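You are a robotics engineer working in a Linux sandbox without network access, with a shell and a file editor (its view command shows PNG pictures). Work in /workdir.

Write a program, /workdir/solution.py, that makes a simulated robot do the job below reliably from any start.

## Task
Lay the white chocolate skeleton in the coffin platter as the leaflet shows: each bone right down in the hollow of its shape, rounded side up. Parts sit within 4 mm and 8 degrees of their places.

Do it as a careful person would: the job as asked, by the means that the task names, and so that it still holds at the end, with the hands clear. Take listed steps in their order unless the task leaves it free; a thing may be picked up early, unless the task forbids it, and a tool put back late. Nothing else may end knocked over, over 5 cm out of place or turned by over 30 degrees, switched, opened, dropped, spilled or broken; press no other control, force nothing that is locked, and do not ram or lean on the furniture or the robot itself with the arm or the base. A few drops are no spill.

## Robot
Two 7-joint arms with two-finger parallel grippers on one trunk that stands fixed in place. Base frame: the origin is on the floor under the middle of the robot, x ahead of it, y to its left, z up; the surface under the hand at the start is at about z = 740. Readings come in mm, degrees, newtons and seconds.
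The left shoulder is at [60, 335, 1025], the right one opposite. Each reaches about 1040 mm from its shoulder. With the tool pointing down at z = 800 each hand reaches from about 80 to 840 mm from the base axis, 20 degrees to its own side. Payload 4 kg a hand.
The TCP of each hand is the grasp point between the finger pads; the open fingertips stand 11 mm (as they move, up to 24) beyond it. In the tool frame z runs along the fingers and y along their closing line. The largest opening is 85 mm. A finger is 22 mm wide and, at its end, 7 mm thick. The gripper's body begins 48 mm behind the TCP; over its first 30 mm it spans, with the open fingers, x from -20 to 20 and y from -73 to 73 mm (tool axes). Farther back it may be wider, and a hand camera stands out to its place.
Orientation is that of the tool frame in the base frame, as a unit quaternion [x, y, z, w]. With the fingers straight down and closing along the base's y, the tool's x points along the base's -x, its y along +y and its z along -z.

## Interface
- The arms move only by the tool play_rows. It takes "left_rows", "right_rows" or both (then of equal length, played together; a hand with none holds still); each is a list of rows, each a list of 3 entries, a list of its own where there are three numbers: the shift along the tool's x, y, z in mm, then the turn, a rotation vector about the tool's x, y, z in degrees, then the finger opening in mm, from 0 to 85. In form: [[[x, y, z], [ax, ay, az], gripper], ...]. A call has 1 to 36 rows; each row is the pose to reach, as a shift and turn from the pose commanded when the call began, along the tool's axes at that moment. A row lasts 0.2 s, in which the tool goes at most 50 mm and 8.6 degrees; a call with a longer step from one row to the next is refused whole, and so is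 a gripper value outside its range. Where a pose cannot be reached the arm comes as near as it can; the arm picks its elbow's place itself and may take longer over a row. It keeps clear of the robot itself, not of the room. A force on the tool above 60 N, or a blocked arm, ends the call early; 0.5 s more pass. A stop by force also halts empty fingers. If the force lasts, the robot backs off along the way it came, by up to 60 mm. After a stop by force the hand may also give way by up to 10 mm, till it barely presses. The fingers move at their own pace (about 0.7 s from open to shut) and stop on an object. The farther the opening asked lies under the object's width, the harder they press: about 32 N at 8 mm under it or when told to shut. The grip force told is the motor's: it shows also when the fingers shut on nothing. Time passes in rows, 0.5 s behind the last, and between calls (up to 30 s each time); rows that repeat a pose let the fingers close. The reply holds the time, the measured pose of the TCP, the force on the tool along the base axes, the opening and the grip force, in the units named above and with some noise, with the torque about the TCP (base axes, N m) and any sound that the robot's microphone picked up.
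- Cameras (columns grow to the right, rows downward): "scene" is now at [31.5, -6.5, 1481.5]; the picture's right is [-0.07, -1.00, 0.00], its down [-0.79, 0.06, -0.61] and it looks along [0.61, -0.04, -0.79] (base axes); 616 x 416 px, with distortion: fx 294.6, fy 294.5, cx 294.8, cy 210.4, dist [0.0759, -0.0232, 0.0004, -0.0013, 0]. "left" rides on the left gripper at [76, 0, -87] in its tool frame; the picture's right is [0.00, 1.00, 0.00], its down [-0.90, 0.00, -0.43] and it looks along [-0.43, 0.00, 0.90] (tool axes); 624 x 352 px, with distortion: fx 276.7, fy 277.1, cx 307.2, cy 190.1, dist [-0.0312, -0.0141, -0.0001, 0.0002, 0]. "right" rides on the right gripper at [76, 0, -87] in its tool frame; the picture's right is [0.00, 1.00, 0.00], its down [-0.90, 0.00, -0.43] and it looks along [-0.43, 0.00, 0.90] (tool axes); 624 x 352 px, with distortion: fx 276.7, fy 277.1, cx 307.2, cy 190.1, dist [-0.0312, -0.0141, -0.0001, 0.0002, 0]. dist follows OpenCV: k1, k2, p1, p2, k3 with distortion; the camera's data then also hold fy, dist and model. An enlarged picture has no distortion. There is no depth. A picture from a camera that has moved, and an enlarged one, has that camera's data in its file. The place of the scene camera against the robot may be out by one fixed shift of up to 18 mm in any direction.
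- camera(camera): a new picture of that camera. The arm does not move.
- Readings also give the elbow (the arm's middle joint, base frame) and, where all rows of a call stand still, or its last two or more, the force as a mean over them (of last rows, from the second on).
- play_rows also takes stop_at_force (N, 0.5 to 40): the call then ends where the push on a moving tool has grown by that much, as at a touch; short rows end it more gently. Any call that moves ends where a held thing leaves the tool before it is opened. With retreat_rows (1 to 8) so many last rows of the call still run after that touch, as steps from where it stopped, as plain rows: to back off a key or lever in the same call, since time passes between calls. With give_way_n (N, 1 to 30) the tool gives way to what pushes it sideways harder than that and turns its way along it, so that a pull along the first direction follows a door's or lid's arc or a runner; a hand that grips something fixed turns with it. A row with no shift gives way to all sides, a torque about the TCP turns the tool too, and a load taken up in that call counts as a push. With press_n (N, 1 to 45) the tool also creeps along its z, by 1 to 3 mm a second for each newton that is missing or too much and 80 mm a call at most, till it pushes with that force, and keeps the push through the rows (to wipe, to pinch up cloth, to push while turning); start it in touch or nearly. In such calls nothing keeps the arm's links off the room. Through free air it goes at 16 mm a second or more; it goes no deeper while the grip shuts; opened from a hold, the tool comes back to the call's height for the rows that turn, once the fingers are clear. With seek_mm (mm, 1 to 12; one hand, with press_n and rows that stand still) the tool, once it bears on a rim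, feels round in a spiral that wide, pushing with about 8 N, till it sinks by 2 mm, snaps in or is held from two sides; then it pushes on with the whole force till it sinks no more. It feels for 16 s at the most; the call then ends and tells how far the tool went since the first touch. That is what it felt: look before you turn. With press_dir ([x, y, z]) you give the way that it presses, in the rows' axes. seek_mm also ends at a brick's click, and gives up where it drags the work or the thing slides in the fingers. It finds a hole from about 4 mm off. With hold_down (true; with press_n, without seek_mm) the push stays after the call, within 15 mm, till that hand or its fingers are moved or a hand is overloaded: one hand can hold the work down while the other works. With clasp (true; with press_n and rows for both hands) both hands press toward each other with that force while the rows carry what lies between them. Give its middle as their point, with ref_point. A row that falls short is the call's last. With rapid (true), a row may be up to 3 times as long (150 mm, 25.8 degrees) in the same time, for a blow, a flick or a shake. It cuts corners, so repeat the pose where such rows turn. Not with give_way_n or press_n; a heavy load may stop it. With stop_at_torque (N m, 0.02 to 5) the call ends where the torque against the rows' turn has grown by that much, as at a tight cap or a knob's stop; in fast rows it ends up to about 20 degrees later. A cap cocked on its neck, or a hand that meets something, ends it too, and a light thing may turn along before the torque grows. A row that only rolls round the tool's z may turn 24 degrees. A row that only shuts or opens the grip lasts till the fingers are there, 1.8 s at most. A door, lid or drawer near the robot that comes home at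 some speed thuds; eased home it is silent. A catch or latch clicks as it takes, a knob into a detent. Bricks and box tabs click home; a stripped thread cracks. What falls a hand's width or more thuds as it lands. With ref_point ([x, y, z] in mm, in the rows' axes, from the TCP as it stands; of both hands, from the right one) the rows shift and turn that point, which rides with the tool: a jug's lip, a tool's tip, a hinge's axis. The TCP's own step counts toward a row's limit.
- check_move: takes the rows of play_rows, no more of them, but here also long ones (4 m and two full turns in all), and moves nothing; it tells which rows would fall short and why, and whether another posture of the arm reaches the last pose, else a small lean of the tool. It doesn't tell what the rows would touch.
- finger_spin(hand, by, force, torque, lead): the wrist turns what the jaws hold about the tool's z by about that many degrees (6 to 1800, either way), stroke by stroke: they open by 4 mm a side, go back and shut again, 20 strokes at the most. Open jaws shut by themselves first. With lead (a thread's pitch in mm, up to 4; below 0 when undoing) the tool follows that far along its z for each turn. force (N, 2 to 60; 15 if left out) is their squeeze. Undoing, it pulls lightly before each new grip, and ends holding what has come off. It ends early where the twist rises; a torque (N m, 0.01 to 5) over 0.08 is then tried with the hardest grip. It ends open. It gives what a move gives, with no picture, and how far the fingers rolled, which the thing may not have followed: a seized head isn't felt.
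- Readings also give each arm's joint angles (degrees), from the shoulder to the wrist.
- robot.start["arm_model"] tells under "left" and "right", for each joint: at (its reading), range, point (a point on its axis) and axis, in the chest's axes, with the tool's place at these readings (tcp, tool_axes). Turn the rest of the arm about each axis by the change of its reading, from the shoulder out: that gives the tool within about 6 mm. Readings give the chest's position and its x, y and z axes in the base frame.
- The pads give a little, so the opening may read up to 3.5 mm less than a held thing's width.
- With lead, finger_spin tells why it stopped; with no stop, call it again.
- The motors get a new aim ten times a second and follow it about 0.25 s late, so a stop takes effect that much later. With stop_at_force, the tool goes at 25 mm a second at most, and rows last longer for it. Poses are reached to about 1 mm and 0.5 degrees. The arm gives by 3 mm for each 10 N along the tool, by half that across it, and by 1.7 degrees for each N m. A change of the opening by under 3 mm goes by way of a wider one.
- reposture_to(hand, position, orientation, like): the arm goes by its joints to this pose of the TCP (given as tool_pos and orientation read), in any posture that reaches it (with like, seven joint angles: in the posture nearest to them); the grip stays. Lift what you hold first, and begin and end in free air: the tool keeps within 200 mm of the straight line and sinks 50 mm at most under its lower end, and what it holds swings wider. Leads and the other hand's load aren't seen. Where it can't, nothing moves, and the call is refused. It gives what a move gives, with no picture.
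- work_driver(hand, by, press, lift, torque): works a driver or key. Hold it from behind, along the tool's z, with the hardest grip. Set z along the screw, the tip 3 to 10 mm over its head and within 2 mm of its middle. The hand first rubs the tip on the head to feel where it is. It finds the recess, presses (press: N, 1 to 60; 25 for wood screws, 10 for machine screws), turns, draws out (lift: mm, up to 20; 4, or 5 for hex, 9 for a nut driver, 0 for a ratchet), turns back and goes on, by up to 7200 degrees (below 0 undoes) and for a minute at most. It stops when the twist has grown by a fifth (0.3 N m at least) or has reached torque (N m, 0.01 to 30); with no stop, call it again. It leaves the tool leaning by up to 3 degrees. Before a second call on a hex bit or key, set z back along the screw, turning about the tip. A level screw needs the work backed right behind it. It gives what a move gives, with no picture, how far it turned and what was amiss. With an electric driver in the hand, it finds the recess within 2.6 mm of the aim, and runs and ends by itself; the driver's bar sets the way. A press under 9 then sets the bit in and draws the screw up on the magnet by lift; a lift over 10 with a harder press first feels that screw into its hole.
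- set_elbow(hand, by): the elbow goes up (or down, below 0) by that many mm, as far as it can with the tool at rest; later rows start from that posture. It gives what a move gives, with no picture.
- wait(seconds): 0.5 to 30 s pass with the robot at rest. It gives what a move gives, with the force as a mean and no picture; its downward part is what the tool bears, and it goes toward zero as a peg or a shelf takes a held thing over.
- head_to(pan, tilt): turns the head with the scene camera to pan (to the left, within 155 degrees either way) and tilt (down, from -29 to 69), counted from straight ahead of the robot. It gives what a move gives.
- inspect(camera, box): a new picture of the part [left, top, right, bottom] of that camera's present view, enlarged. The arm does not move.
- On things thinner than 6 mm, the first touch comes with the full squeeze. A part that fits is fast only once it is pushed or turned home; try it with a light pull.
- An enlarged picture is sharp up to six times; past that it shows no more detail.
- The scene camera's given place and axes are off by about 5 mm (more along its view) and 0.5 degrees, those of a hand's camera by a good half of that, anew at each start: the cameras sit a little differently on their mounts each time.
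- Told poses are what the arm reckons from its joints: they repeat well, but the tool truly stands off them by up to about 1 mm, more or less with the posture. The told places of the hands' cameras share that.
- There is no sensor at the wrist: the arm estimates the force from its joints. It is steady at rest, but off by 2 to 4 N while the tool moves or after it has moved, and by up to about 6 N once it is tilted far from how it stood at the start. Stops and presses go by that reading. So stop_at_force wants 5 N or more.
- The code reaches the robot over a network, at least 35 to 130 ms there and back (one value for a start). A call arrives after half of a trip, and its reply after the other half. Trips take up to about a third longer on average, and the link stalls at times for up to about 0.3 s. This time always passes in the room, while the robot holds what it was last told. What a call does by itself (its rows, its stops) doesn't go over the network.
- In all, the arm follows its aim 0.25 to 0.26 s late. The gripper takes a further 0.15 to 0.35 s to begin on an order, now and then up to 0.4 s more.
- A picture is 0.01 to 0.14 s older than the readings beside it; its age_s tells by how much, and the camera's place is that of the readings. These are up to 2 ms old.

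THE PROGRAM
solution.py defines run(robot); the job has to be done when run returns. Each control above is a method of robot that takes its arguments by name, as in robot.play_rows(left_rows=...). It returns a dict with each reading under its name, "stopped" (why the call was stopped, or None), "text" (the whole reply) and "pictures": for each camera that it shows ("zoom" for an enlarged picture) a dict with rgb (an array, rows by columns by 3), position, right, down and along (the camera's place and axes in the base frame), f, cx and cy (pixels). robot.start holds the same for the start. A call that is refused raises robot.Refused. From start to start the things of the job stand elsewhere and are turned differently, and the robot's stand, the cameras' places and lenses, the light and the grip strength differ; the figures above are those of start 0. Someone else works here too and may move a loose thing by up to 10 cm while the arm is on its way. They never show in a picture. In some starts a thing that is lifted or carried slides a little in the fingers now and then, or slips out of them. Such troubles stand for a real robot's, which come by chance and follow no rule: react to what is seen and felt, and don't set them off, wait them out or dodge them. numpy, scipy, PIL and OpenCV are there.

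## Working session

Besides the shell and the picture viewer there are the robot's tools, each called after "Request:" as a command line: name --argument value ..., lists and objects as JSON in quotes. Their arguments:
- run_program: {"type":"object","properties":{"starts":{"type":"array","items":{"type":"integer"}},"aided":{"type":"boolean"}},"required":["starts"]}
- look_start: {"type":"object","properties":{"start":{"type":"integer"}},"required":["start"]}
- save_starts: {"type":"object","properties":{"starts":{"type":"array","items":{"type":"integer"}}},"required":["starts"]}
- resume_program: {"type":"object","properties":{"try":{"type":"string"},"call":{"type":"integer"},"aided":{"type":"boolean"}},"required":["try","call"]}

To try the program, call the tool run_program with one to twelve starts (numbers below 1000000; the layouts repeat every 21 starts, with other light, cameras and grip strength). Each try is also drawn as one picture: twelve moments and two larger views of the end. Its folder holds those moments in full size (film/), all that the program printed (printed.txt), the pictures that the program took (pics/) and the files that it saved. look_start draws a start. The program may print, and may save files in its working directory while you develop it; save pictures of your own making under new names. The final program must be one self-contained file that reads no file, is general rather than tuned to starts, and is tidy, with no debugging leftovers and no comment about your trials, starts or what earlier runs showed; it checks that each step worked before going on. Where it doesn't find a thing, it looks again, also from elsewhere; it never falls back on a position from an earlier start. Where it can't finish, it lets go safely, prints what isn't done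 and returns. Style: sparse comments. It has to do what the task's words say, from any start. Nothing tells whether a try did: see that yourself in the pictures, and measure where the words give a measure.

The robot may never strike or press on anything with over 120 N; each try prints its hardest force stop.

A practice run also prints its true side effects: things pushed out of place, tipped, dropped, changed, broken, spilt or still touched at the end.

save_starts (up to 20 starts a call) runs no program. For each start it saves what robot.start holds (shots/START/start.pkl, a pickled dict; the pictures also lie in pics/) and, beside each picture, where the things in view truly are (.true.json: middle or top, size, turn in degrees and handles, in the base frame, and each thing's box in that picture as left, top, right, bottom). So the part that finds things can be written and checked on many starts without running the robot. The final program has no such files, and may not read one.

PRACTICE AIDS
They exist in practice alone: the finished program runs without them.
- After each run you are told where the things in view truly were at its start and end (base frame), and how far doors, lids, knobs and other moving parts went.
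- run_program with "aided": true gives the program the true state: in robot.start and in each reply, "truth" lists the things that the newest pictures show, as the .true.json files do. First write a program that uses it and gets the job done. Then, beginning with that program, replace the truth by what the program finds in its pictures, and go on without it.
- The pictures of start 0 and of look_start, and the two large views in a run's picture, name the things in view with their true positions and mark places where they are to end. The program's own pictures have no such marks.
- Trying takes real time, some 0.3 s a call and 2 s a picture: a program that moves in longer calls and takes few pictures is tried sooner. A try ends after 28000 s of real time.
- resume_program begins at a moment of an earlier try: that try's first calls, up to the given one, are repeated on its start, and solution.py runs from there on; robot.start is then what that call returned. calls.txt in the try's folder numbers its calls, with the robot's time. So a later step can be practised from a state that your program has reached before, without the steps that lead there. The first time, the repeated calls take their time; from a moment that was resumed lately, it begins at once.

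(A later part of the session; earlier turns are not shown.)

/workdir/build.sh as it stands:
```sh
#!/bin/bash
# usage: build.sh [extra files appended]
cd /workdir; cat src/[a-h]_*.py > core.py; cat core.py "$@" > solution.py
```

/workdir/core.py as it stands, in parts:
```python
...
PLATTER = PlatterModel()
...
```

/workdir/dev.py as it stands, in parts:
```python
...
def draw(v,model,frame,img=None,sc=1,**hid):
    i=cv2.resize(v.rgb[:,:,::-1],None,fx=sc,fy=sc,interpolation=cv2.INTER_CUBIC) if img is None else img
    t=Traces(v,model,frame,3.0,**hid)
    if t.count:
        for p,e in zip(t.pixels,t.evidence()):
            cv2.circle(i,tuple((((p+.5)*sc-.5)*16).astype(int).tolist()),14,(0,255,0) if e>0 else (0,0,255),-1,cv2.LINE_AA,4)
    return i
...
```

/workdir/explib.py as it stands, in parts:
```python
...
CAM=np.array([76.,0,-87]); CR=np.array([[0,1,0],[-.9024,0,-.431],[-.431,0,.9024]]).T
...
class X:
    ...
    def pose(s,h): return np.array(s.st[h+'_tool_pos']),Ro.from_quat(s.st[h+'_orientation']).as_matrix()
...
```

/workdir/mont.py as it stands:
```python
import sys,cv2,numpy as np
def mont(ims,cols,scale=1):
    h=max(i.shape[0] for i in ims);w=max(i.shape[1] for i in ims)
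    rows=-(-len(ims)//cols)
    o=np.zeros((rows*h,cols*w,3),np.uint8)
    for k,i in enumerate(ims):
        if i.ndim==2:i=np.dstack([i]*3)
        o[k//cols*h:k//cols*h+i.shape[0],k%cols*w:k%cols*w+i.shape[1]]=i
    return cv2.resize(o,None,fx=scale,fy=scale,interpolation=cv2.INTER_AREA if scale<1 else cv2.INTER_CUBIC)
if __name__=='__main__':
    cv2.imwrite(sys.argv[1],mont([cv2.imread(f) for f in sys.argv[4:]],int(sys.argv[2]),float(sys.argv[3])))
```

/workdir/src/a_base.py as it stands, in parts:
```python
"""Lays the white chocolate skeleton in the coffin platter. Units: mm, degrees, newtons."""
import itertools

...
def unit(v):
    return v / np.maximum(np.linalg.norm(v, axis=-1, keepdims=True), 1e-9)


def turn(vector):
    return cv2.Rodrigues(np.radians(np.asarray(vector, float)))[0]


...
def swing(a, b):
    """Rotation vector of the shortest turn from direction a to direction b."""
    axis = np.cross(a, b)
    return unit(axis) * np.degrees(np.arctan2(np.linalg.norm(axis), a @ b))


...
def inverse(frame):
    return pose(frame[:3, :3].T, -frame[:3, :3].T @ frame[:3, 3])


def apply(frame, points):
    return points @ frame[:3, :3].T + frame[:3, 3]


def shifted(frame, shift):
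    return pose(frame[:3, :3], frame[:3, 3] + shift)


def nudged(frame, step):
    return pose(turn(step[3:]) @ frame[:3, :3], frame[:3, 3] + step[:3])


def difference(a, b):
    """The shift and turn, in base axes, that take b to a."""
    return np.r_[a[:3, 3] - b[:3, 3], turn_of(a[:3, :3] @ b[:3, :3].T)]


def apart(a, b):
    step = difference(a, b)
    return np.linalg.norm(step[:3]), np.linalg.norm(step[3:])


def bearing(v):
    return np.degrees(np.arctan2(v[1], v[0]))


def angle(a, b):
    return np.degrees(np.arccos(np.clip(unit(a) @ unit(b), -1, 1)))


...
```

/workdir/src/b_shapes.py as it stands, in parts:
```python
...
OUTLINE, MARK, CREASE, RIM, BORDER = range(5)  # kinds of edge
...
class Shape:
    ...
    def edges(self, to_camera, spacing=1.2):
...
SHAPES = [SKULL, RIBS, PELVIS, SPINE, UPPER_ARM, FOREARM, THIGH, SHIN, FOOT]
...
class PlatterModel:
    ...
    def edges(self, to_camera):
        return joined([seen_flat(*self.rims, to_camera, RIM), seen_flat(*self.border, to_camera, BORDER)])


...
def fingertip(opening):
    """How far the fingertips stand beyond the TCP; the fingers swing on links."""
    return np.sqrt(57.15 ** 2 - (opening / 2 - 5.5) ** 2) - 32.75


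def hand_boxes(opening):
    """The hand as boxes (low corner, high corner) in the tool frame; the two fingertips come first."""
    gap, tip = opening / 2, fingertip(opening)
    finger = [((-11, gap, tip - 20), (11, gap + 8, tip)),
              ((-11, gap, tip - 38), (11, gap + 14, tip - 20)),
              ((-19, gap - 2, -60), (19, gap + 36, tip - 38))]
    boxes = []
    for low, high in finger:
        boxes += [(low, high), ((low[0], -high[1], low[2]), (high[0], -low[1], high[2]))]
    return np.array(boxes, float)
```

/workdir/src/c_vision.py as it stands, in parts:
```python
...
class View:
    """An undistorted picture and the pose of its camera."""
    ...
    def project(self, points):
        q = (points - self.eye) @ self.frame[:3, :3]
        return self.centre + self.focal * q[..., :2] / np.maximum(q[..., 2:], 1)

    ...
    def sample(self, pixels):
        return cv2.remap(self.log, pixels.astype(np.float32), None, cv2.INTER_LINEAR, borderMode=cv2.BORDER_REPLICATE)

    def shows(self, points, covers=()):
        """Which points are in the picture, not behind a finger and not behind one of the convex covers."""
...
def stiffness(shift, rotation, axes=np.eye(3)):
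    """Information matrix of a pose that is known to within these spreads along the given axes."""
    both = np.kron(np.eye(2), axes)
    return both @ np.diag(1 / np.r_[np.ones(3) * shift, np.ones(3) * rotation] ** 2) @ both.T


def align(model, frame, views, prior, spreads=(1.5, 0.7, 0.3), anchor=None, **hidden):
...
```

```bash
cd /workdir; cut -c1-215 runs/007_start16/dbg.txt | head -11;  sed -n '12,62p' runs/007_start16/dbg.txt | sed -E 's/\] \[[^]]*\] \[[^]]*\] \[/] [/' ; python3 - <<'E'
from dev import *
L,M=pickle.load(open(f'runs/007_start16/log.pkl','rb'))
cv2.imwrite('pics/a.png',mont([e['pic']['rgb'][:,:,::-1] for e in L[:12]],3,.85))
E
```

```text
left go [ 330.  480. 1000.] err [ 0.3 -0.1 -0.5] [0. 0. 0.] [-84.7, 9.6, -62.5, 110.7, 9.4, 65.1, 108.5] [-0.1, -0.5, 0.9] 85.0 0.0 3.2
wait None 4.4 [330.4, 479.8, 999.7] [-0.707, 0.708, 0.0, 0.0] [-84.7, 9.6, -62.5, 110.7, 9.4, 65.1, 108.6] [56.9, 395.0, 1441.0] [0.0, -1.4, 0.1] 85.0 0.0 1.9
wait None 5.5 [330.4, 479.8, 999.6] [-0.707, 0.708, 0.0, 0.0] [-84.7, 9.6, -62.5, 110.7, 9.4, 65.1, 108.6] [56.9, 395.0, 1441.0] [-0.4, -1.6, 0.4] 85.0 0.1 2.3
wait None 6.6 [330.3, 479.8, 999.6] [-0.707, 0.708, 0.0, 0.0] [-84.7, 9.6, -62.5, 110.7, 9.4, 65.1, 108.6] [56.9, 395.0, 1441.0] [-0.1, -1.2, 0.4] 85.0 0.0 3.0
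elbow None 7.6 [330.4, 479.8, 999.6] [-0.707, 0.708, 0.0, 0.0] [-84.6, 9.6, -62.5, 110.7, 9.4, 65.1, 108.6] [56.9, 395.0, 1441.0] [-0.1, -0.9, 0.3] 85.0 0.0 3.4
right go [ 400. -150.  900.] err [-0.3 -0.2  0.1] [0.2 0.  0.1] [27.2, 20.7, -0.5, 110.9, 0.0, 48.3, -27.8] [-0.2, -1.2, 0.2] 85.0 0.0 13.7
elbow None 14.6 [399.8, -150.2, 900.3] [1.0, 0.0, 0.001, -0.002] [27.2, 20.7, -0.6, 110.9, 0.1, 48.3, -27.7] [194.0, -267.0, 1419.1] [-1.3, -0.3, -0.2] 85.0 0.3 6.6
left go [400.  50. 900.] err [0.1 0.3 0.6] [0.1 0.2 0. ] [-38.4, 58.2, -67.4, 125.0, -12.3, 12.5, 93.8] [-1.1, -1.1, 2.2] 85.0 0.0 17.9
right go [ 400. -150.  900.] err [-0.2  0.   0.8] [-0.  -0.2 -0.1] [10.8, 22.7, -22.6, 110.0, 11.4, 49.5, 50.9] [-2.3, -0.4, -0.1] 85.0 0.0 21.4
right go [ 400. -150.  900.] err [-0.2 -0.1 -0.5] [0.1 0.1 0.1] [10.9, 22.8, -22.5, 110.1, 11.4, 49.4, 50.7] [-1.6, 0.2, 0.1] 18.5 0.1 24.1
repost None 28.6 [329.6, -479.7, 999.9] [0.707, 0.707, -0.001, 0.0] [-32.1, 3.5, -3.1, 112.0, 0.3, 64.6, 118.9] [78.9, -347.8, 1444.8] [-0.4, 0.7, 0.3] 18.5 0.1 16.5
left go [400.  200.  756.8] err [ 2.1 -2.4  6.7] [0.8, -2.3, 14.4] 86.4 0.0 34.5
left go [400.  200.  751.8] err [ 2.2 -3.4 10.2] [-0.6, -6.6, 35.5] 86.1 0.1 36.0
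left go [400.  200.  750.8] err [ 2.3 -2.4 10.2] [-2.6, -9.9, 52.8] 86.4 0.1 37.4
left go [400.  200.  749.8] err [ 4.  -2.6 12.1] [-0.2, 0.3, 2.9] 86.1 0.8 38.4
left go [400.  200.  748.8] err [ 4.4 -3.7 10.8] [1.6, -4.7, 22.8] 86.8 1.4 39.8
left go [400. 200. 790.] err [ -5.4   2.3 -13.2] [-0.1, -1.5, 0.2] 85.0 0.1 40.9
left go [400. 200. 767.] err [ 1.6 -1.2  3.7] [0.0, -1.9, 6.0] 53.9 2.3 43.0
left go [400. 200. 762.] err [ 0.1  1.4 -0.3] [1.5, -1.5, 6.8] 54.2 2.7 45.0
left go [400. 200. 761.] err [0.1 1.2 0.6] [0.6, 0.0, 7.5] 54.2 2.9 46.5
left go [400. 200. 760.] err [-0.1  0.6  2.2] [-0.1, 0.3, 3.2] 54.9 0.5 47.9
left go [400. 200. 759.] err [ 0.4 -0.2  2. ] [-1.8, -0.1, 8.8] 55.3 1.5 49.3
left go [400. 200. 790.] err [-0.3  0.6 -3. ] [-0.4, -0.8, -0.8] 50.4 1.0 50.4
left go [400.  200.  770.4] err [-0.1 -0.3  0.2] [-0.3, -1.1, 1.6] 53.5 21.6 52.0
left go [400.  200.  765.4] err [ 0.  -0.5  5. ] [-2.5, 0.1, 13.3] 53.5 21.9 53.5
left go [400.  200.  764.4] err [ 0.9 -0.4  2.8] [-2.9, -1.7, 20.9] 53.5 21.8 54.9
left go [400.  200.  763.4] err [ 1.6 -0.6  0.4] [-1.7, -2.6, 18.9] 53.5 21.2 56.4
left go [400.  200.  762.4] err [ 1.4 -0.3 -0.2] [0.2, -1.8, 20.9] 53.5 22.1 57.8
left go [400. 200. 790.] err [-3.3  2.  -7.9] [0.1, -1.1, -1.0] 53.5 22.2 58.9
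left go [614.  190.  822.4] err [ 0.3 -1.2 -1.2] [-1.6, -1.9, -0.8] 53.5 22.0 61.3
left go [614.  190.  782.4] err [1.3 0.  7.9] [-3.3, 0.2, 15.1] 53.5 21.8 63.3
left go [614.  190.  782.4] err [ 1.6 -0.3  5.9] [-3.1, -0.9, 24.0] 53.5 21.7 65.2
left go [614.  190.  832.4] err [ -2.5   0.6 -14.5] [-0.1, -1.1, -0.6] 53.5 22.4 66.6
left go [631.  -95.  831.4] err [-0.7  0.   1.2] [-0.3, -1.2, 0.4] 53.5 21.4 69.2
left go [631.  -95.  800.4] err [-0.5  0.1  0.1] [-0.5, -1.1, 0.0] 53.5 21.6 71.1
left go [631.  -95.  791.4] err [ 0.  -0.1 -0.3] [-1.7, -0.6, 2.0] 53.5 22.0 73.3
left go [631.  -95.  789.4] err [-0.4  0.1  0.3] [-0.3, -0.4, 0.0] 53.5 21.6 74.7
left go [631.  -95.  791.4] err [ 0.7  0.  -0.7] [-0.5, -0.8, -0.7] 53.5 21.4 76.5
left go [631.  -95.  841.4] err [ 0.2 -0.2  0.1] [-1.0, -0.3, -0.5] 53.5 21.8 78.2
left go [551.  326.  821.6] err [-0.9  0.3  0.8] [0.0, -1.4, -1.3] 53.5 21.7 81.9
left go [551.  326.  781.6] err [ 1.1 -0.3  6.9] [-1.9, -0.2, 12.7] 53.5 21.4 84.1
left go [551.  326.  781.6] err [ 1.7 -0.2  4. ] [-3.7, 0.8, 19.1] 53.5 22.2 86.1
left go [551.  326.  831.6] err [ -1.8   0.  -10.1] [-1.4, -0.8, -1.4] 53.2 21.8 87.8
left go [650.  -42.  830.6] err [-0.6  0.1  0.7] [0.4, -0.6, -1.5] 53.2 21.9 91.8
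left go [650.  -42.  799.6] err [0.6 0.2 0.4] [-0.7, -1.1, 0.3] 53.2 21.7 93.6
left go [650.  -42.  790.6] err [ 0.   0.3 -0.9] [0.1, 0.4, 0.8] 53.2 21.9 95.8
left go [650.  -42.  788.6] err [ 0.1  0.3 -0.2] [0.8, -0.6, 1.2] 53.2 22.1 97.3
left go [650.  -42.  790.6] err [-0.1 -0.8 -0.1] [0.0, -0.3, -0.8] 53.2 21.9 99.0
left go [650.  -42.  840.6] err [-0.5 -0.5  0.1] [-1.1, 0.6, -0.5] 53.2 21.6 100.6
left go [471.  159.  810.4] err [-0.6  0.   0.7] [0.1, -1.1, -0.6] 53.2 21.4 104.6
left go [471.  159.  770.4] err [ 0.8 -0.6  3.4] [-1.3, -2.6, 7.7] 53.2 21.9 106.8
left go [471.  159.  770.4] err [ 1.  -0.7  3.3] [-1.6, -1.2, 14.5] 53.2 22.2 108.7
left go [471.  159.  820.4] err [-1.6  1.2 -6.9] [-0.1, -0.2, -1.5] 53.2 21.6 110.3
left go [597.   40.  831.4] err [ 1.   0.6 -0.5] [0.3, 0.7, -0.2] 53.2 21.9 116.8
left go [597.   40.  800.4] err [-0.7  0.   0.2] [-0.8, -0.5, -0.9] 53.2 21.7 118.7
left go [597.   40.  791.4] err [ 0.8 -0.1 -0.1] [-0.6, -0.5, 0.6] 53.2 22.1 120.9
left go [597.   40.  789.4] err [ 0.1 -0.1 -0.2] [0.4, 0.2, -0.2] 53.2 21.9 122.5
left go [597.   40.  791.4] err [-0.1  0.2  0.1] [1.0, -1.1, -0.6] 53.2 21.6 124.2
left go [597.   40.  841.4] err [-0.6  0.4 -0.2] [-0.3, -0.6, -1.4] 53.2 21.9 125.9
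left go [630.9 344.2 822.4] err [ 0.8  0.1 -1.3] [0.5, -1.1, 0.2] 53.2 21.5 129.2
left go [630.9 344.2 782.4] err [ 0.4 -0.3  5.9] [-1.4, -1.7, 11.8] 53.2 21.8 131.3
left go [630.9 344.2 782.4] err [ 0.4 -0.3  5.8] [-3.9, -1.7, 21.3] 53.2 21.6 133.1
```

View /workdir/pics/a.png

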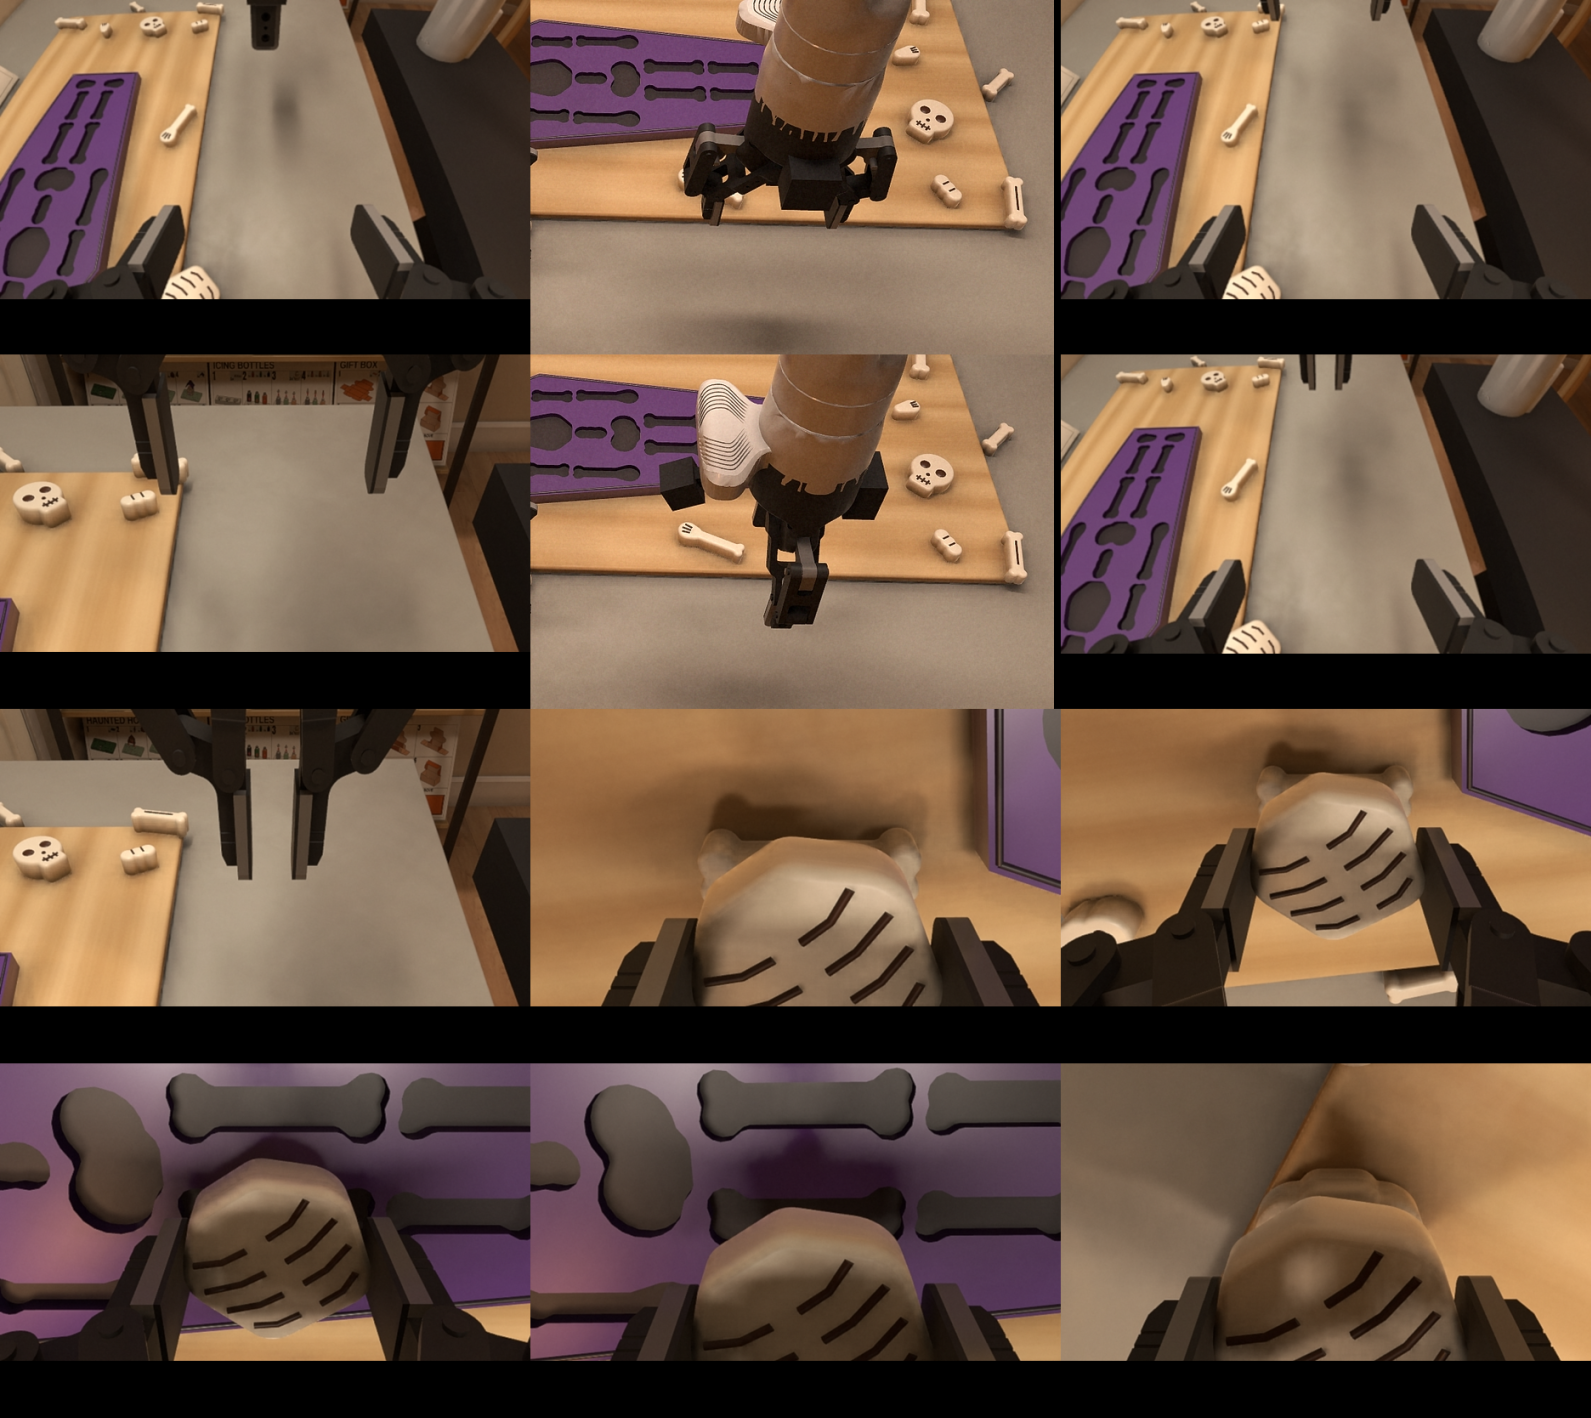

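```bash
cd /workdir; cat > t2.py <<'E'
from dev import *
from explib import CAM,CR
def tp(st,h): return pose(Rotation.from_quat(st[h+'_orientation']).as_matrix(),st[h+'_tool_pos'])
L,M=pickle.load(open(f'runs/006_start11/log.pkl','rb'))
s0=pickle.load(open('shots/11/start.pkl','rb'))
h='left'; meas=tp(s0,h); cmd=meas.copy(); byt={e['st']['t']:e for e in L if e['cam']==h}
for hh,p,R,st in M[:34]:
    if hh==h:
        cmd=cmd@inverse(meas)@pose(R,p)
    meas=tp(st,h)
    if hh==h and st['t'] in byt:
        v=View(byt[st['t']]['pic']); c=v.told@inverse(pose(CR,CAM))
        print(difference(meas,cmd),difference(c,meas))
L,M=pickle.load(open(f'runs/007_start16/log.pkl','rb'))
ims=[]
B=[((60,-18,-108),(96,18,-78)),((30,-48,-175),(80,48,-140)),((-68,-22,-135),(-35,22,-95)),((-46,-46,-230),(46,46,-120)),((-38,-45,-120),(38,45,-78))]
for k in (1,4,3,6):
    e=L[k]; v=View(e['pic']); T=tp(e['st'],'right'); i=cv2.resize(v.rgb[:,:,::-1],None,fx=1.3,fy=1.3); i=(255*(i/255.)**.6).astype('u1')
    if e['cam']=='scene':
        P=pose(turn(-90*Z),(650,-44,766)); f=align(PLATTER,P,[v],stiffness(20,.3),(8,5,3,2,1,.5)); print(difference(f.frame,P)); T=f.frame@inverse(P)@T
    for lo,hi in list(hand_boxes(e['st']['right_opening']))+B:
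        c=np.array(list(itertools.product(*zip(lo,hi))),float); q=(v.project(apply(T,c))*1.3).astype(np.int32)
        cv2.polylines(i,[cv2.convexHull(q)],True,(0,255,0),1)
    ims.append(i)
cv2.imwrite('pics/a.png',mont(ims,2))
E
python3 t2.py
```

```text
[-0.73 -0.23 -0.47 -0.07 -0.05  0.02] [ 1.03  0.34  0.38  0.05 -0.07 -0.05]
[-0.19  0.33  0.31  0.3  -0.01 -0.07] [ 1.3   0.35  0.29  0.06 -0.1  -0.07]
[-0.3   0.55  0.37 -0.15  0.26  0.02] [ 0.88 -0.01  0.08  0.02 -0.08 -0.01]
[-0.1  -0.03  0.5   0.06 -0.16 -0.07] [ 1.36  0.44  0.27 -0.03 -0.   -0.01]
[-0.32 -0.17 -0.2   0.3   0.12  0.04] [ 1.66  0.76  0.62  0.07 -0.03 -0.05]
[-0.15 -0.07  0.16  0.1  -0.03  0.05] [ 0.75  0.25  0.13 -0.12 -0.04 -0.12]
[-0.78 -0.31 -0.33  0.25  0.02  0.15] [ 1.43  0.49  0.5  -0.03 -0.11 -0.06]
[-0.22  0.43  0.73 -0.1  -0.05  0.03] [ 1.14  0.38  0.11  0.02 -0.14 -0.08]
[-0.45  0.14  0.26  0.21  0.    0.25] [ 0.96  0.05  0.45 -0.01 -0.12  0.03]
[-0.21  0.15  0.83 -0.07 -0.06 -0.18] [ 1.15  0.33  0.22  0.04 -0.12  0.01]
[-0.18  0.18  0.19  0.05  0.03  0.15] [ 1.24  0.71  0.28  0.12 -0.05  0.03]
[-0.19  0.32  0.55  0.04 -0.15 -0.1 ] [ 1.34  0.28  0.01  0.03 -0.08  0.  ]
[-0.24 -0.38 -0.15  0.15  0.13 -0.13] [ 0.95  0.07  0.3   0.09 -0.09  0.02]
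[-0.06  0.11  0.7  -0.13 -0.12 -0.07] [ 1.21  0.21  0.5   0.04 -0.07  0.02]
[-0.13  0.64  1.11  0.01  0.07  0.05] [ 1.24 -0.46  0.09 -0.06 -0.12 -0.09]
[-0.2   0.2   0.47 -0.05 -0.06  0.11] [ 1.2   0.59  0.25  0.08 -0.09 -0.05]
[ 0.09  0.41  0.09  0.02 -0.26 -0.04] [ 0.92  0.71  0.28 -0.   -0.07 -0.11]
[-0.03  0.39  0.07  0.02 -0.03  0.06] [ 0.98 -0.05  0.4   0.03 -0.1  -0.06]
[-0.86 -0.44 -0.19  0.13 -0.03 -0.13] [ 1.3   0.44  0.22  0.04 -0.1  -0.  ]
[-0.75 -0.2   0.13  0.15 -0.02 -0.09] [ 1.31  0.81  0.56  0.07 -0.1  -0.09]
[ 6.49  8.96 10.98  0.08 -0.28  0.12]
[ 6.08  8.95 11.51  0.   -0.24  0.11]
```

View /workdir/pics/a.png

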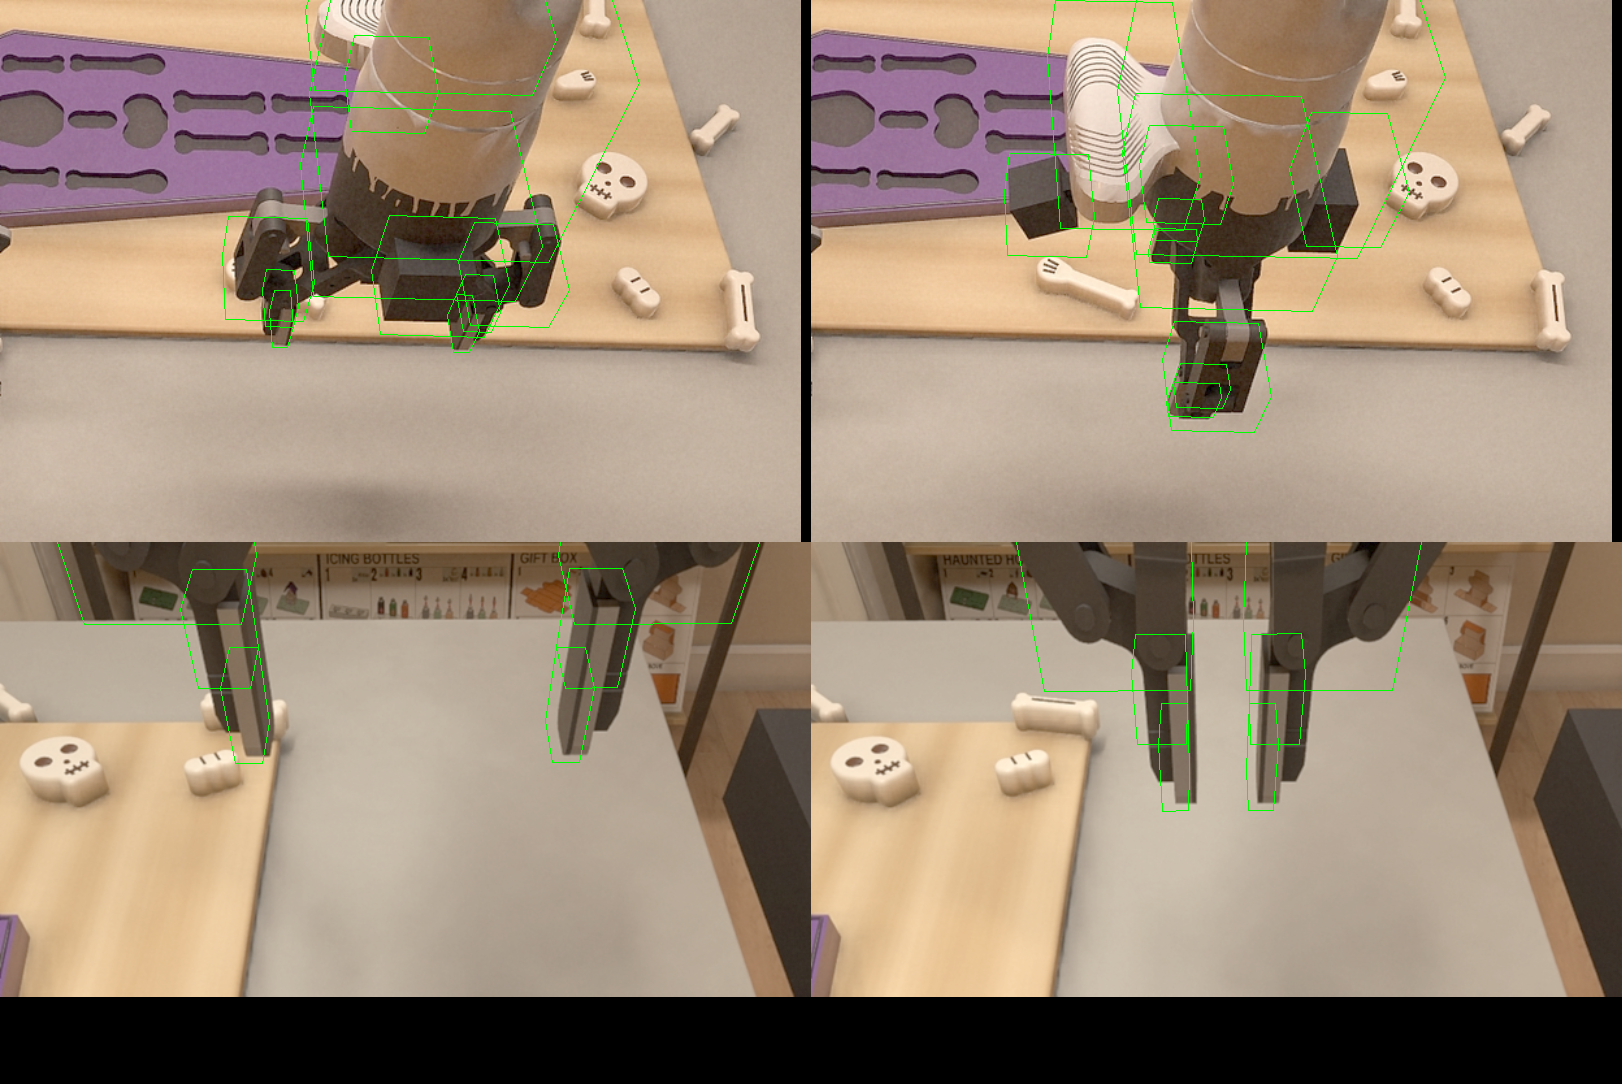

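```bash
cd /workdir
python3 - <<'E'
import pickle
L,M=pickle.load(open('/workdir/runs/005_start13/log.pkl','rb'))
print([m[3]['text'] for m in M if m[0]=='right'][1][-500:]); print([m[3]['text'] for m in M if m[0]=='right'][1][:300])
s=open('/workdir/src/b_shapes.py').read()
a=s.index('def hand_boxes'); 
s=s[:a]+'''def finger_boxes(opening):
    """Both fingers as boxes (low corner, high corner) in the tool frame, from the tips back."""
    gap, tip = opening / 2, fingertip(opening)
    finger = [((-11, gap, tip - 6), (11, gap + 7, tip)),
              ((-11, gap, tip - 18), (11, gap + 12, tip - 6)),
              ((-11, gap, tip - 42), (11, gap + 14, tip - 18)),
              ((-19, gap + 2, -80), (19, max(gap + 34, 64), tip - 42))]
    boxes = []
    for low, high in finger:
        boxes += [(low, high), ((low[0], -high[1], low[2]), (high[0], -low[1], high[2]))]
    return np.array(boxes, float)


'''
open('/workdir/src/b_shapes.py','w').write(s)
E
sed -i 's/hand_boxes/finger_boxes/' src/c_vision.py
cat > src/d_search.py <<'E'
# ---------------------------------------------------------------- recognising a bone

CELL, WAYS, SPAN, SLIDE = 1.5, 16, 25, 7  # mm to a cell, edge directions, half a template and search range in cells


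def way_of(normals, spin=0.0):
    return np.round((np.arctan2(normals[:, 1], normals[:, 0]) + spin) * WAYS / (2 * np.pi)).astype(int) % WAYS


class Patch:
    """Coarse maps of bright-to-dark edges, one for each direction, square on to the line of sight to a point."""

    def __init__(self, view, point):
        self.distance = np.linalg.norm(point - view.eye)
        axes = view.frame[:3, :3]
        self.frame = pose(turn(swing(axes[:, 2], unit(point - view.eye))) @ axes, view.eye)
        cells = 2 * (SPAN + SLIDE) + 1
        ticks = (np.arange(4 * cells) - (4 * cells - 1) / 2) * CELL / 4
        points = apply(self.frame, np.dstack([*np.meshgrid(ticks, ticks), np.full((4 * cells,) * 2, self.distance)]))
        blue = cv2.GaussianBlur(view.sample(view.project(points))[..., 2], (0, 0), 0.8)
        down, right = np.gradient(-blue, CELL / 4)
        size = np.hypot(right, down) + 1e-6
        strength = size ** 2 / (size ** 2 + 0.09 ** 2)
        shown = view.shows(points[2::4, 2::4])
        maps = []
        for way in np.arange(WAYS) * 2 * np.pi / WAYS:
            response = strength * np.maximum((right * np.cos(way) + down * np.sin(way)) / size, 0) ** 4
            response = response.reshape(cells, 4, cells, 4).max((1, 3))
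            maps.append(np.where(shown, np.maximum(response, 0.7 * ndimage.maximum_filter(response, 3)), 0.3))
        self.maps = np.array(maps, np.float32) - 0.35

    def match(self, shape, frame, shifts):
        points, normals, kinds = shape.edges(inverse(self.frame) @ frame, 2.4)
        q = apply(inverse(self.frame), apply(frame, points) + shifts[:, None])
        cell = np.round(q[..., :2] / q[..., 2:] * self.distance / CELL).astype(int) + SPAN + SLIDE
        cell = cell.clip(0, self.maps.shape[1] - 1)
        return self.maps[way_of(normals, np.pi * (kinds == MARK)), cell[..., 1], cell[..., 0]].sum(1)


class Templates:
    """A shape's edges as seen from all sides and at all spins."""

    def __init__(self, shape):
        spins = np.linspace(0, 2 * np.pi, int(2.2 * shape.radius), endpoint=False)
        spun = Rotation.from_rotvec(spins[:, None] * Z).as_matrix()
        rotations, columns, side = [], [], 2 * SPAN + 1
        for polar, count in zip((0, 20, 40, 62, 90, 118, 140, 160, 180), (1, 6, 12, 12, 16, 12, 12, 6, 1)):
            for azimuth in np.arange(0, 180 if shape.reversible else 360, 360 / count):
                rotation = turn(Y * (180 - polar)) @ turn(Z * azimuth)
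                points, normals, kinds = (column[::2] for column in shape.edges(pose(rotation, 300 * Z)))
                cell = np.round((spun @ rotation @ points.T)[:, :2] / CELL).astype(int) + SPAN
                way = way_of(normals, np.pi * (kinds == MARK) + spins[:, None])
                columns.extend(((way * side + cell[:, 1]) * side + cell[:, 0]).astype(np.int32))
                rotations.extend(spun @ rotation)
        counts = np.array([len(column) for column in columns])
        self.rotations = np.array(rotations)
        self.table = sparse.csr_matrix((np.repeat(counts ** -0.6, counts).astype(np.float32), np.concatenate(columns),
                                        np.r_[0, np.cumsum(counts)]), (len(counts), WAYS * side * side))


templates_of = functools.cache(Templates)


def guesses(patch, shapes, count):
    """The best unlike poses of the shapes in a patch."""
    side = 2 * SLIDE + 1
    windows = np.lib.stride_tricks.sliding_window_view(patch.maps, (side, side), (1, 2)).reshape(-1, side * side)
    found = []
    for shape in shapes:
        templates = templates_of(shape)
        scores = templates.table @ windows
        best = scores.max(1)
        for rank in range(6):
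            index = best.argmax()
            row, column = divmod(scores[index].argmax(), side)
            rotation = templates.rotations[index]
            place = ((column - SLIDE) * CELL, (row - SLIDE) * CELL, patch.distance)
            found.append((best[index] * (1 - 0.04 * rank), shape, patch.frame @ pose(rotation, place)))
            for twin in shape.twins:
                best[(templates.rotations * (rotation @ twin[:3, :3])).sum((1, 2)) > 2.45] = -9
    return [guess[1:] for guess in sorted(found, key=lambda guess: -guess[0])[:count]]


def levelled(frame):
    """The pose turned so that its most upright axis is vertical, and the angle that this takes."""
    axis = np.abs(frame[2, :3]).argmax()
    step = swing(frame[:3, axis] * np.sign(frame[2, axis]), Z)
    return nudged(frame, np.r_[0, 0, 0, step]), np.linalg.norm(step)


def best_of(fits):
    return max(fits, key=lambda fit: fit.score)


def recognise(views, point, shapes=SHAPES, **hidden):
    """The bone near a point, and its pose. A single view leaves its height near that of the point."""
    patches = [Patch(view, point) for view in views]
    loose = stiffness((10, 10, 10 if len(views) > 1 else 2), 12)
    fits = []
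    for shape, frame in guesses(patches[0], shapes, 14):
        if len(views) > 1:
            shifts = np.arange(-21, 21.1, 1.5)[:, None] * unit(frame[:3, 3] - views[0].eye)
            frame = shifted(frame, shifts[sum(patch.match(shape, frame, shifts) for patch in patches[1:]).argmax()])
        fits.append(align(shape, frame, views, loose, (1.5, 0.8, 0.4), **hidden))
    fits.sort(key=lambda fit: -fit.score)
    rivals = [fits[0]] + [fit for fit in fits if fit.model is not fits[0].model and fit.score > 0.5 * fits[0].score][:1]
    for fit in rivals:
        level, lean = levelled(fit.frame)
        starts = [fit.frame @ pose(turn(180 * axis)) for axis in (0 * X, X, Y, Z)]
        if lean < 25:
            starts += [level @ pose(turn(X * roll) @ turn(Z * spin)) for roll in (0, 90, 180, 270)
                       for spin in (0, 180)[:3 - len(fit.model.twins)]]
        fits += [align(fit.model, start, views, loose, (1.0, 0.5, 0.3), **hidden) for start in starts]
    best = best_of(fits)
    best = best_of([best, align(best.model, best.frame, views, loose, (0.6, 0.4, 0.3, 0.25), **hidden)])
    level, lean = levelled(best.frame)
    if lean < 8:
        flat = align(best.model, level, views, loose + stiffness(99, (0.05, 0.05, 99)), (0.6, 0.3), **hidden)
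        if flat.score > 0.93 * best.score:
            best = flat
    best.rivals = fits  # DEV
    return best


E
sed -i 's/^import itertools/import functools\nimport itertools/' src/a_base.py
sed -i 's/^        self.grips = grips .*/&\n        self.twins = [np.eye(4), pose(turn(180 * Z))][:1 + reversible]/' src/b_shapes.py
./build.sh
cat >> dev.py <<'E'
import time
def tp(st,h): return pose(Rotation.from_quat(st[h+'_orientation']).as_matrix(),st[h+'_tool_pos'])
def tilt(F): return angle(F[:3,2],Z)
def same(f,g): return f.model is g.model and min(apart(f.frame,g.frame@t)[1] for t in g.model.twins)<40
def desc(f):
    s=f"{f.model.name[:5]} {f.frame[:3,3].round(1)} y{bearing(f.frame[:3,0]):.1f} T{tilt(f.frame):.1f} sc{f.score:.0f}/{f.count} sh{f.share:.2f}"
    r=[g for g in getattr(f,'rivals',[]) if not same(f,g)]
    if r: g=best_of(r); s+=f" | 2nd {g.model.name[:5]} T{tilt(g.frame):.0f} {g.score:.0f}"
    return s
E
cat > t3.py <<'E'
from dev import *
from explib import CAM,CR
t0=time.time(); [templates_of(s) for s in SHAPES]; print(time.time()-t0,sum(templates_of(s).table.nnz for s in SHAPES))
ims=[];keep=[]
for r in ('006_start11','006_start19'):
    L,M=pickle.load(open(f'runs/{r}/log.pkl','rb')); cor={}
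    for h in ('left','right'):
        obs=[]
        for e in L:
            if e['cam']==h and e['tag'][1]=='full':
                p=dict(e['pic']); K=np.array([[p['f'],0,p['cx']-.5],[0,p['fy'],p['cy']-.5],[0,0,1]]); K2=K.copy(); K2[1,1]=p['f']
                p['rgb']=cv2.undistort(p['rgb'],K,np.array(p['dist']),None,K2)
                v=View(p,tool=tp(e['st'],h),opening=85); t=e['tag'][0]; T=pose(turn(Z*t['yaw']),np.array(t['centre'])+7*Z)
                obs.append((v,align(PLATTER,T,[v],stiffness(20,5),(4,2,1,.5,.3))))
        C=lambda x:pose(turn(x[3:]),x[:3])
        res=lambda x:np.concatenate([np.linalg.cholesky(np.linalg.inv(np.linalg.inv(f.information)+np.diag([.3]*3+[.05]*3)**2)).T@difference(v.told@C(x)@inverse(v.told)@f.frame,T) for v,f in obs]+[x/([3]*3+[.3]*3)])
        o=least_squares(res,np.zeros(6)); cor[h]=C(o.x); print(h,o.x,o.cost)
    E=[e for e in L if e['cam']!='scene' and 'choc' in e['tag'][0]['name']]
    for k in range(0,len(E),3):
        t=E[k]['tag'][0]; V=[View(e['pic'],cor[e['cam']],tp(e['st'],e['cam']),85) for e in E[k:k+3]]
        t0=time.time(); f=recognise(V[:2],np.array(t['centre'])+[4,-3,5])
        print(t['name'][10:15],t['centre'],t['yaw'],t['tilt'],'->',desc(f),round(time.time()-t0,1))
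        keep.append((t,f.model.name,f.frame,[(e['pic'],cor[e['cam']]) for e in E[k:k+3]]))
        ims+=[draw(v,f.model,f.frame)[:,137:487] for v in V[:2]]
pickle.dump(keep,open('fits006.pkl','wb'))
cv2.imwrite('pics/a.png',mont(ims[28:],7,.7))
E
python3 t3.py
```

```text
 -0.09]
right_opening: 85.2
right_gripper_force: 0.1
right_joint angles: [-34.7, 68.8, -122.5, 96.6, 62.9, 117.0, 175.6]
right_elbow: [371.9, -565.1, 1182.2]
right hand out of reach, approached as far as the arm can: row 1 (row 1: joint 6, 7 at its end (1 is at the shoulder); short by 6.0 mm and 7.0 degrees)
right joints allow a turn about the tool's z of: [360.0, 0.0]
chest position: [-0.1, 0.1, 1024.6]
chest axes: [[1.0, 0.0, 0.0], [0.0, 1.0, 0.0], [0.0, 0.0, 1.0]]
head pan, tilt: [-1.9, 50.0]
t: 8.3
left_tool_pos: [330.3, 480.5, 999.6]
left_orientation: [0.707, -0.707, 0.001, -0.002]
left_ft_force: [0.1, 0.8, -0.4]
left_ft_torque: [-0.17, 0.13, 0.16]
left_opening: 85.2
left_gripper_force: 0.1
left_joint angles: [-45.7, 4.0, -17.4, 111.8, 1.3, 64.2, 117.7]
left_elbow: [75.0, 354.1, 1445.1
0.42137837409973145 2536337
left [ 0.83  1.26 -2.75 -0.13  0.12 -0.08] 14.421433193476437
right [-0.19  0.03 -1.3  -0.55  0.13  0.12] 26.53788669132877
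foot [443.0, -292.0, 748.0] -174.0 0 -> foot [ 442.8 -291.9  749.4] y-172.8 T2.9 sc207/207 sh0.99 | 2nd foot T175 98 0.7
upper [450.0, 124.0, 748.0] -89.0 180 -> upper [450.2 124.3 748.5] y-88.4 T180.0 sc294/356 sh0.92 | 2nd upper T3 178 1.0
rib c [474.0, 237.0, 757.0] 47.0 20 -> rib c [475.2 237.  757.1] y46.7 T18.9 sc648/680 sh0.94 | 2nd rib c T167 204 0.9
forea [487.0, -206.0, 760.0] -150.0 0 -> forea [ 486.4 -205.9  760.6] y-150.0 T2.9 sc368/363 sh0.98 | 2nd forea T176 146 1.2
forea [526.0, 90.0, 760.0] -80.0 0 -> forea [526.9  90.1 759.5] y-79.7 T0.0 sc370/365 sh0.98 | 2nd forea T177 162 1.1
foot [577.0, 326.0, 760.0] 59.0 0 -> foot [578.1 326.3 760.5] y57.1 T0.0 sc195/205 sh0.95 | 2nd foot T174 57 0.6
shin  [591.0, -414.0, 760.0] -15.0 0 -> shin  [ 590.2 -413.4  760.5] y164.6 T0.0 sc327/323 sh0.98 | 2nd shin  T175 137 0.9
thigh [644.0, 192.0, 760.0] 64.0 0 -> thigh [644.8 191.7 760.4] y64.2 T0.0 sc299/293 sh0.98 | 2nd thigh T175 178 0.7
skull [665.0, -403.0, 760.0] 136.0 0 -> skull [ 664.6 -403.1  760.7] y135.8 T0.0 sc475/440 sh1.00 | 2nd skull T176 255 0.9
pelvi [709.0, 380.0, 748.0] -103.0 0 -> pelvi [710.  380.1 747.9] y-103.4 T0.0 sc318/296 sh1.00 | 2nd pelvi T175 171 0.9
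shin  [743.0, 222.0, 760.0] 38.0 0 -> shin  [744.  222.2 759.7] y38.4 T0.0 sc331/323 sh0.98 | 2nd shin  T177 78 0.8
upper [771.0, -443.0, 756.0] -103.0 24 -> upper [ 770.  -442.2  757.3] y-103.1 T26.1 sc229/217 sh0.99 | 2nd upper T155 127 0.7
thigh [793.0, -336.0, 760.0] -45.0 0 -> thigh [ 792.  -335.8  761.4] y134.5 T0.0 sc298/299 sh0.96 | 2nd thigh T177 163 1.0
spine [805.0, -135.0, 760.0] 55.0 0 -> spine [ 804.2 -134.2  759.7] y55.6 T2.2 sc175/197 sh0.93 | 2nd spine T176 58 0.6
left [ 0.87  1.73  0.24  0.09 -0.13 -0.13] 4.060712452944073
right [-1.11  0.49  2.23 -0.51 -0.18 -0.35] 16.772278140868412
upper [451.0, 136.0, 748.0] 110.0 0 -> upper [451.1 136.3 747.5] y109.8 T0.0 sc220/210 sh0.99 | 2nd upper T177 132 0.9
forea [460.0, 196.0, 755.0] 24.0 12 -> forea [459.6 195.5 753.5] y23.6 T13.6 sc383/366 sh0.99 | 2nd forea T166 143 0.8
foot [473.0, 42.0, 748.0] -98.0 90 -> foot [472.3  41.3 747.8] y-98.1 T89.0 sc166/181 sh0.94 | 2nd foot T89 125 0.7
spine [476.0, -375.0, 755.0] -2.0 34 -> spine [ 475.4 -375.7  756. ] y-2.5 T34.1 sc207/198 sh0.98 | 2nd spine T147 87 0.6
pelvi [526.0, 348.0, 760.0] 139.0 0 -> pelvi [526.  348.1 759. ] y139.4 T0.0 sc318/293 sh1.00 | 2nd pelvi T179 157 0.8
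rib c [542.0, 202.0, 760.0] 17.0 0 -> rib c [542.1 202.  758.4] y16.7 T0.0 sc659/679 sh0.95 | 2nd rib c T177 125 1.0
shin  [575.0, -414.0, 760.0] 154.0 0 -> shin  [ 574.8 -414.1  760.7] y153.8 T0.0 sc332/323 sh0.97 | 2nd shin  T176 171 0.8
forea [586.0, -344.0, 760.0] 11.0 0 -> forea [ 585.7 -343.9  760.2] y10.9 T0.0 sc354/365 sh0.98 | 2nd forea T176 137 0.9
thigh [614.0, 190.0, 760.0] -99.0 0 -> thigh [613.9 189.8 758.4] y81.1 T3.8 sc298/293 sh0.97 | 2nd thigh T176 138 0.8
foot [654.0, -457.0, 748.0] 76.0 0 -> foot [ 653.8 -457.7  748.9] y77.3 T3.9 sc215/206 sh0.99 | 2nd foot T175 84 0.7
skull [735.0, -451.0, 754.0] -13.0 19 -> skull [ 734.8 -451.1  754.3] y-13.0 T18.7 sc474/442 sh0.99 | 2nd skull T165 198 0.8
shin  [745.0, 283.0, 760.0] 169.0 0 -> shin  [745.3 283.4 758.7] y168.7 T0.0 sc345/323 sh0.99 | 2nd shin  T176 116 0.9
thigh [776.0, -283.0, 760.0] 160.0 0 -> thigh [ 775.7 -282.9  760.2] y160.1 T0.0 sc303/300 sh0.97 | 2nd thigh T177 169 1.0
upper [836.0, -350.0, 748.0] -50.0 90 -> upper [ 835.5 -350.5  747.9] y-50.3 T90.0 sc162/198 sh0.92 | 2nd upper T21 89 0.8
```

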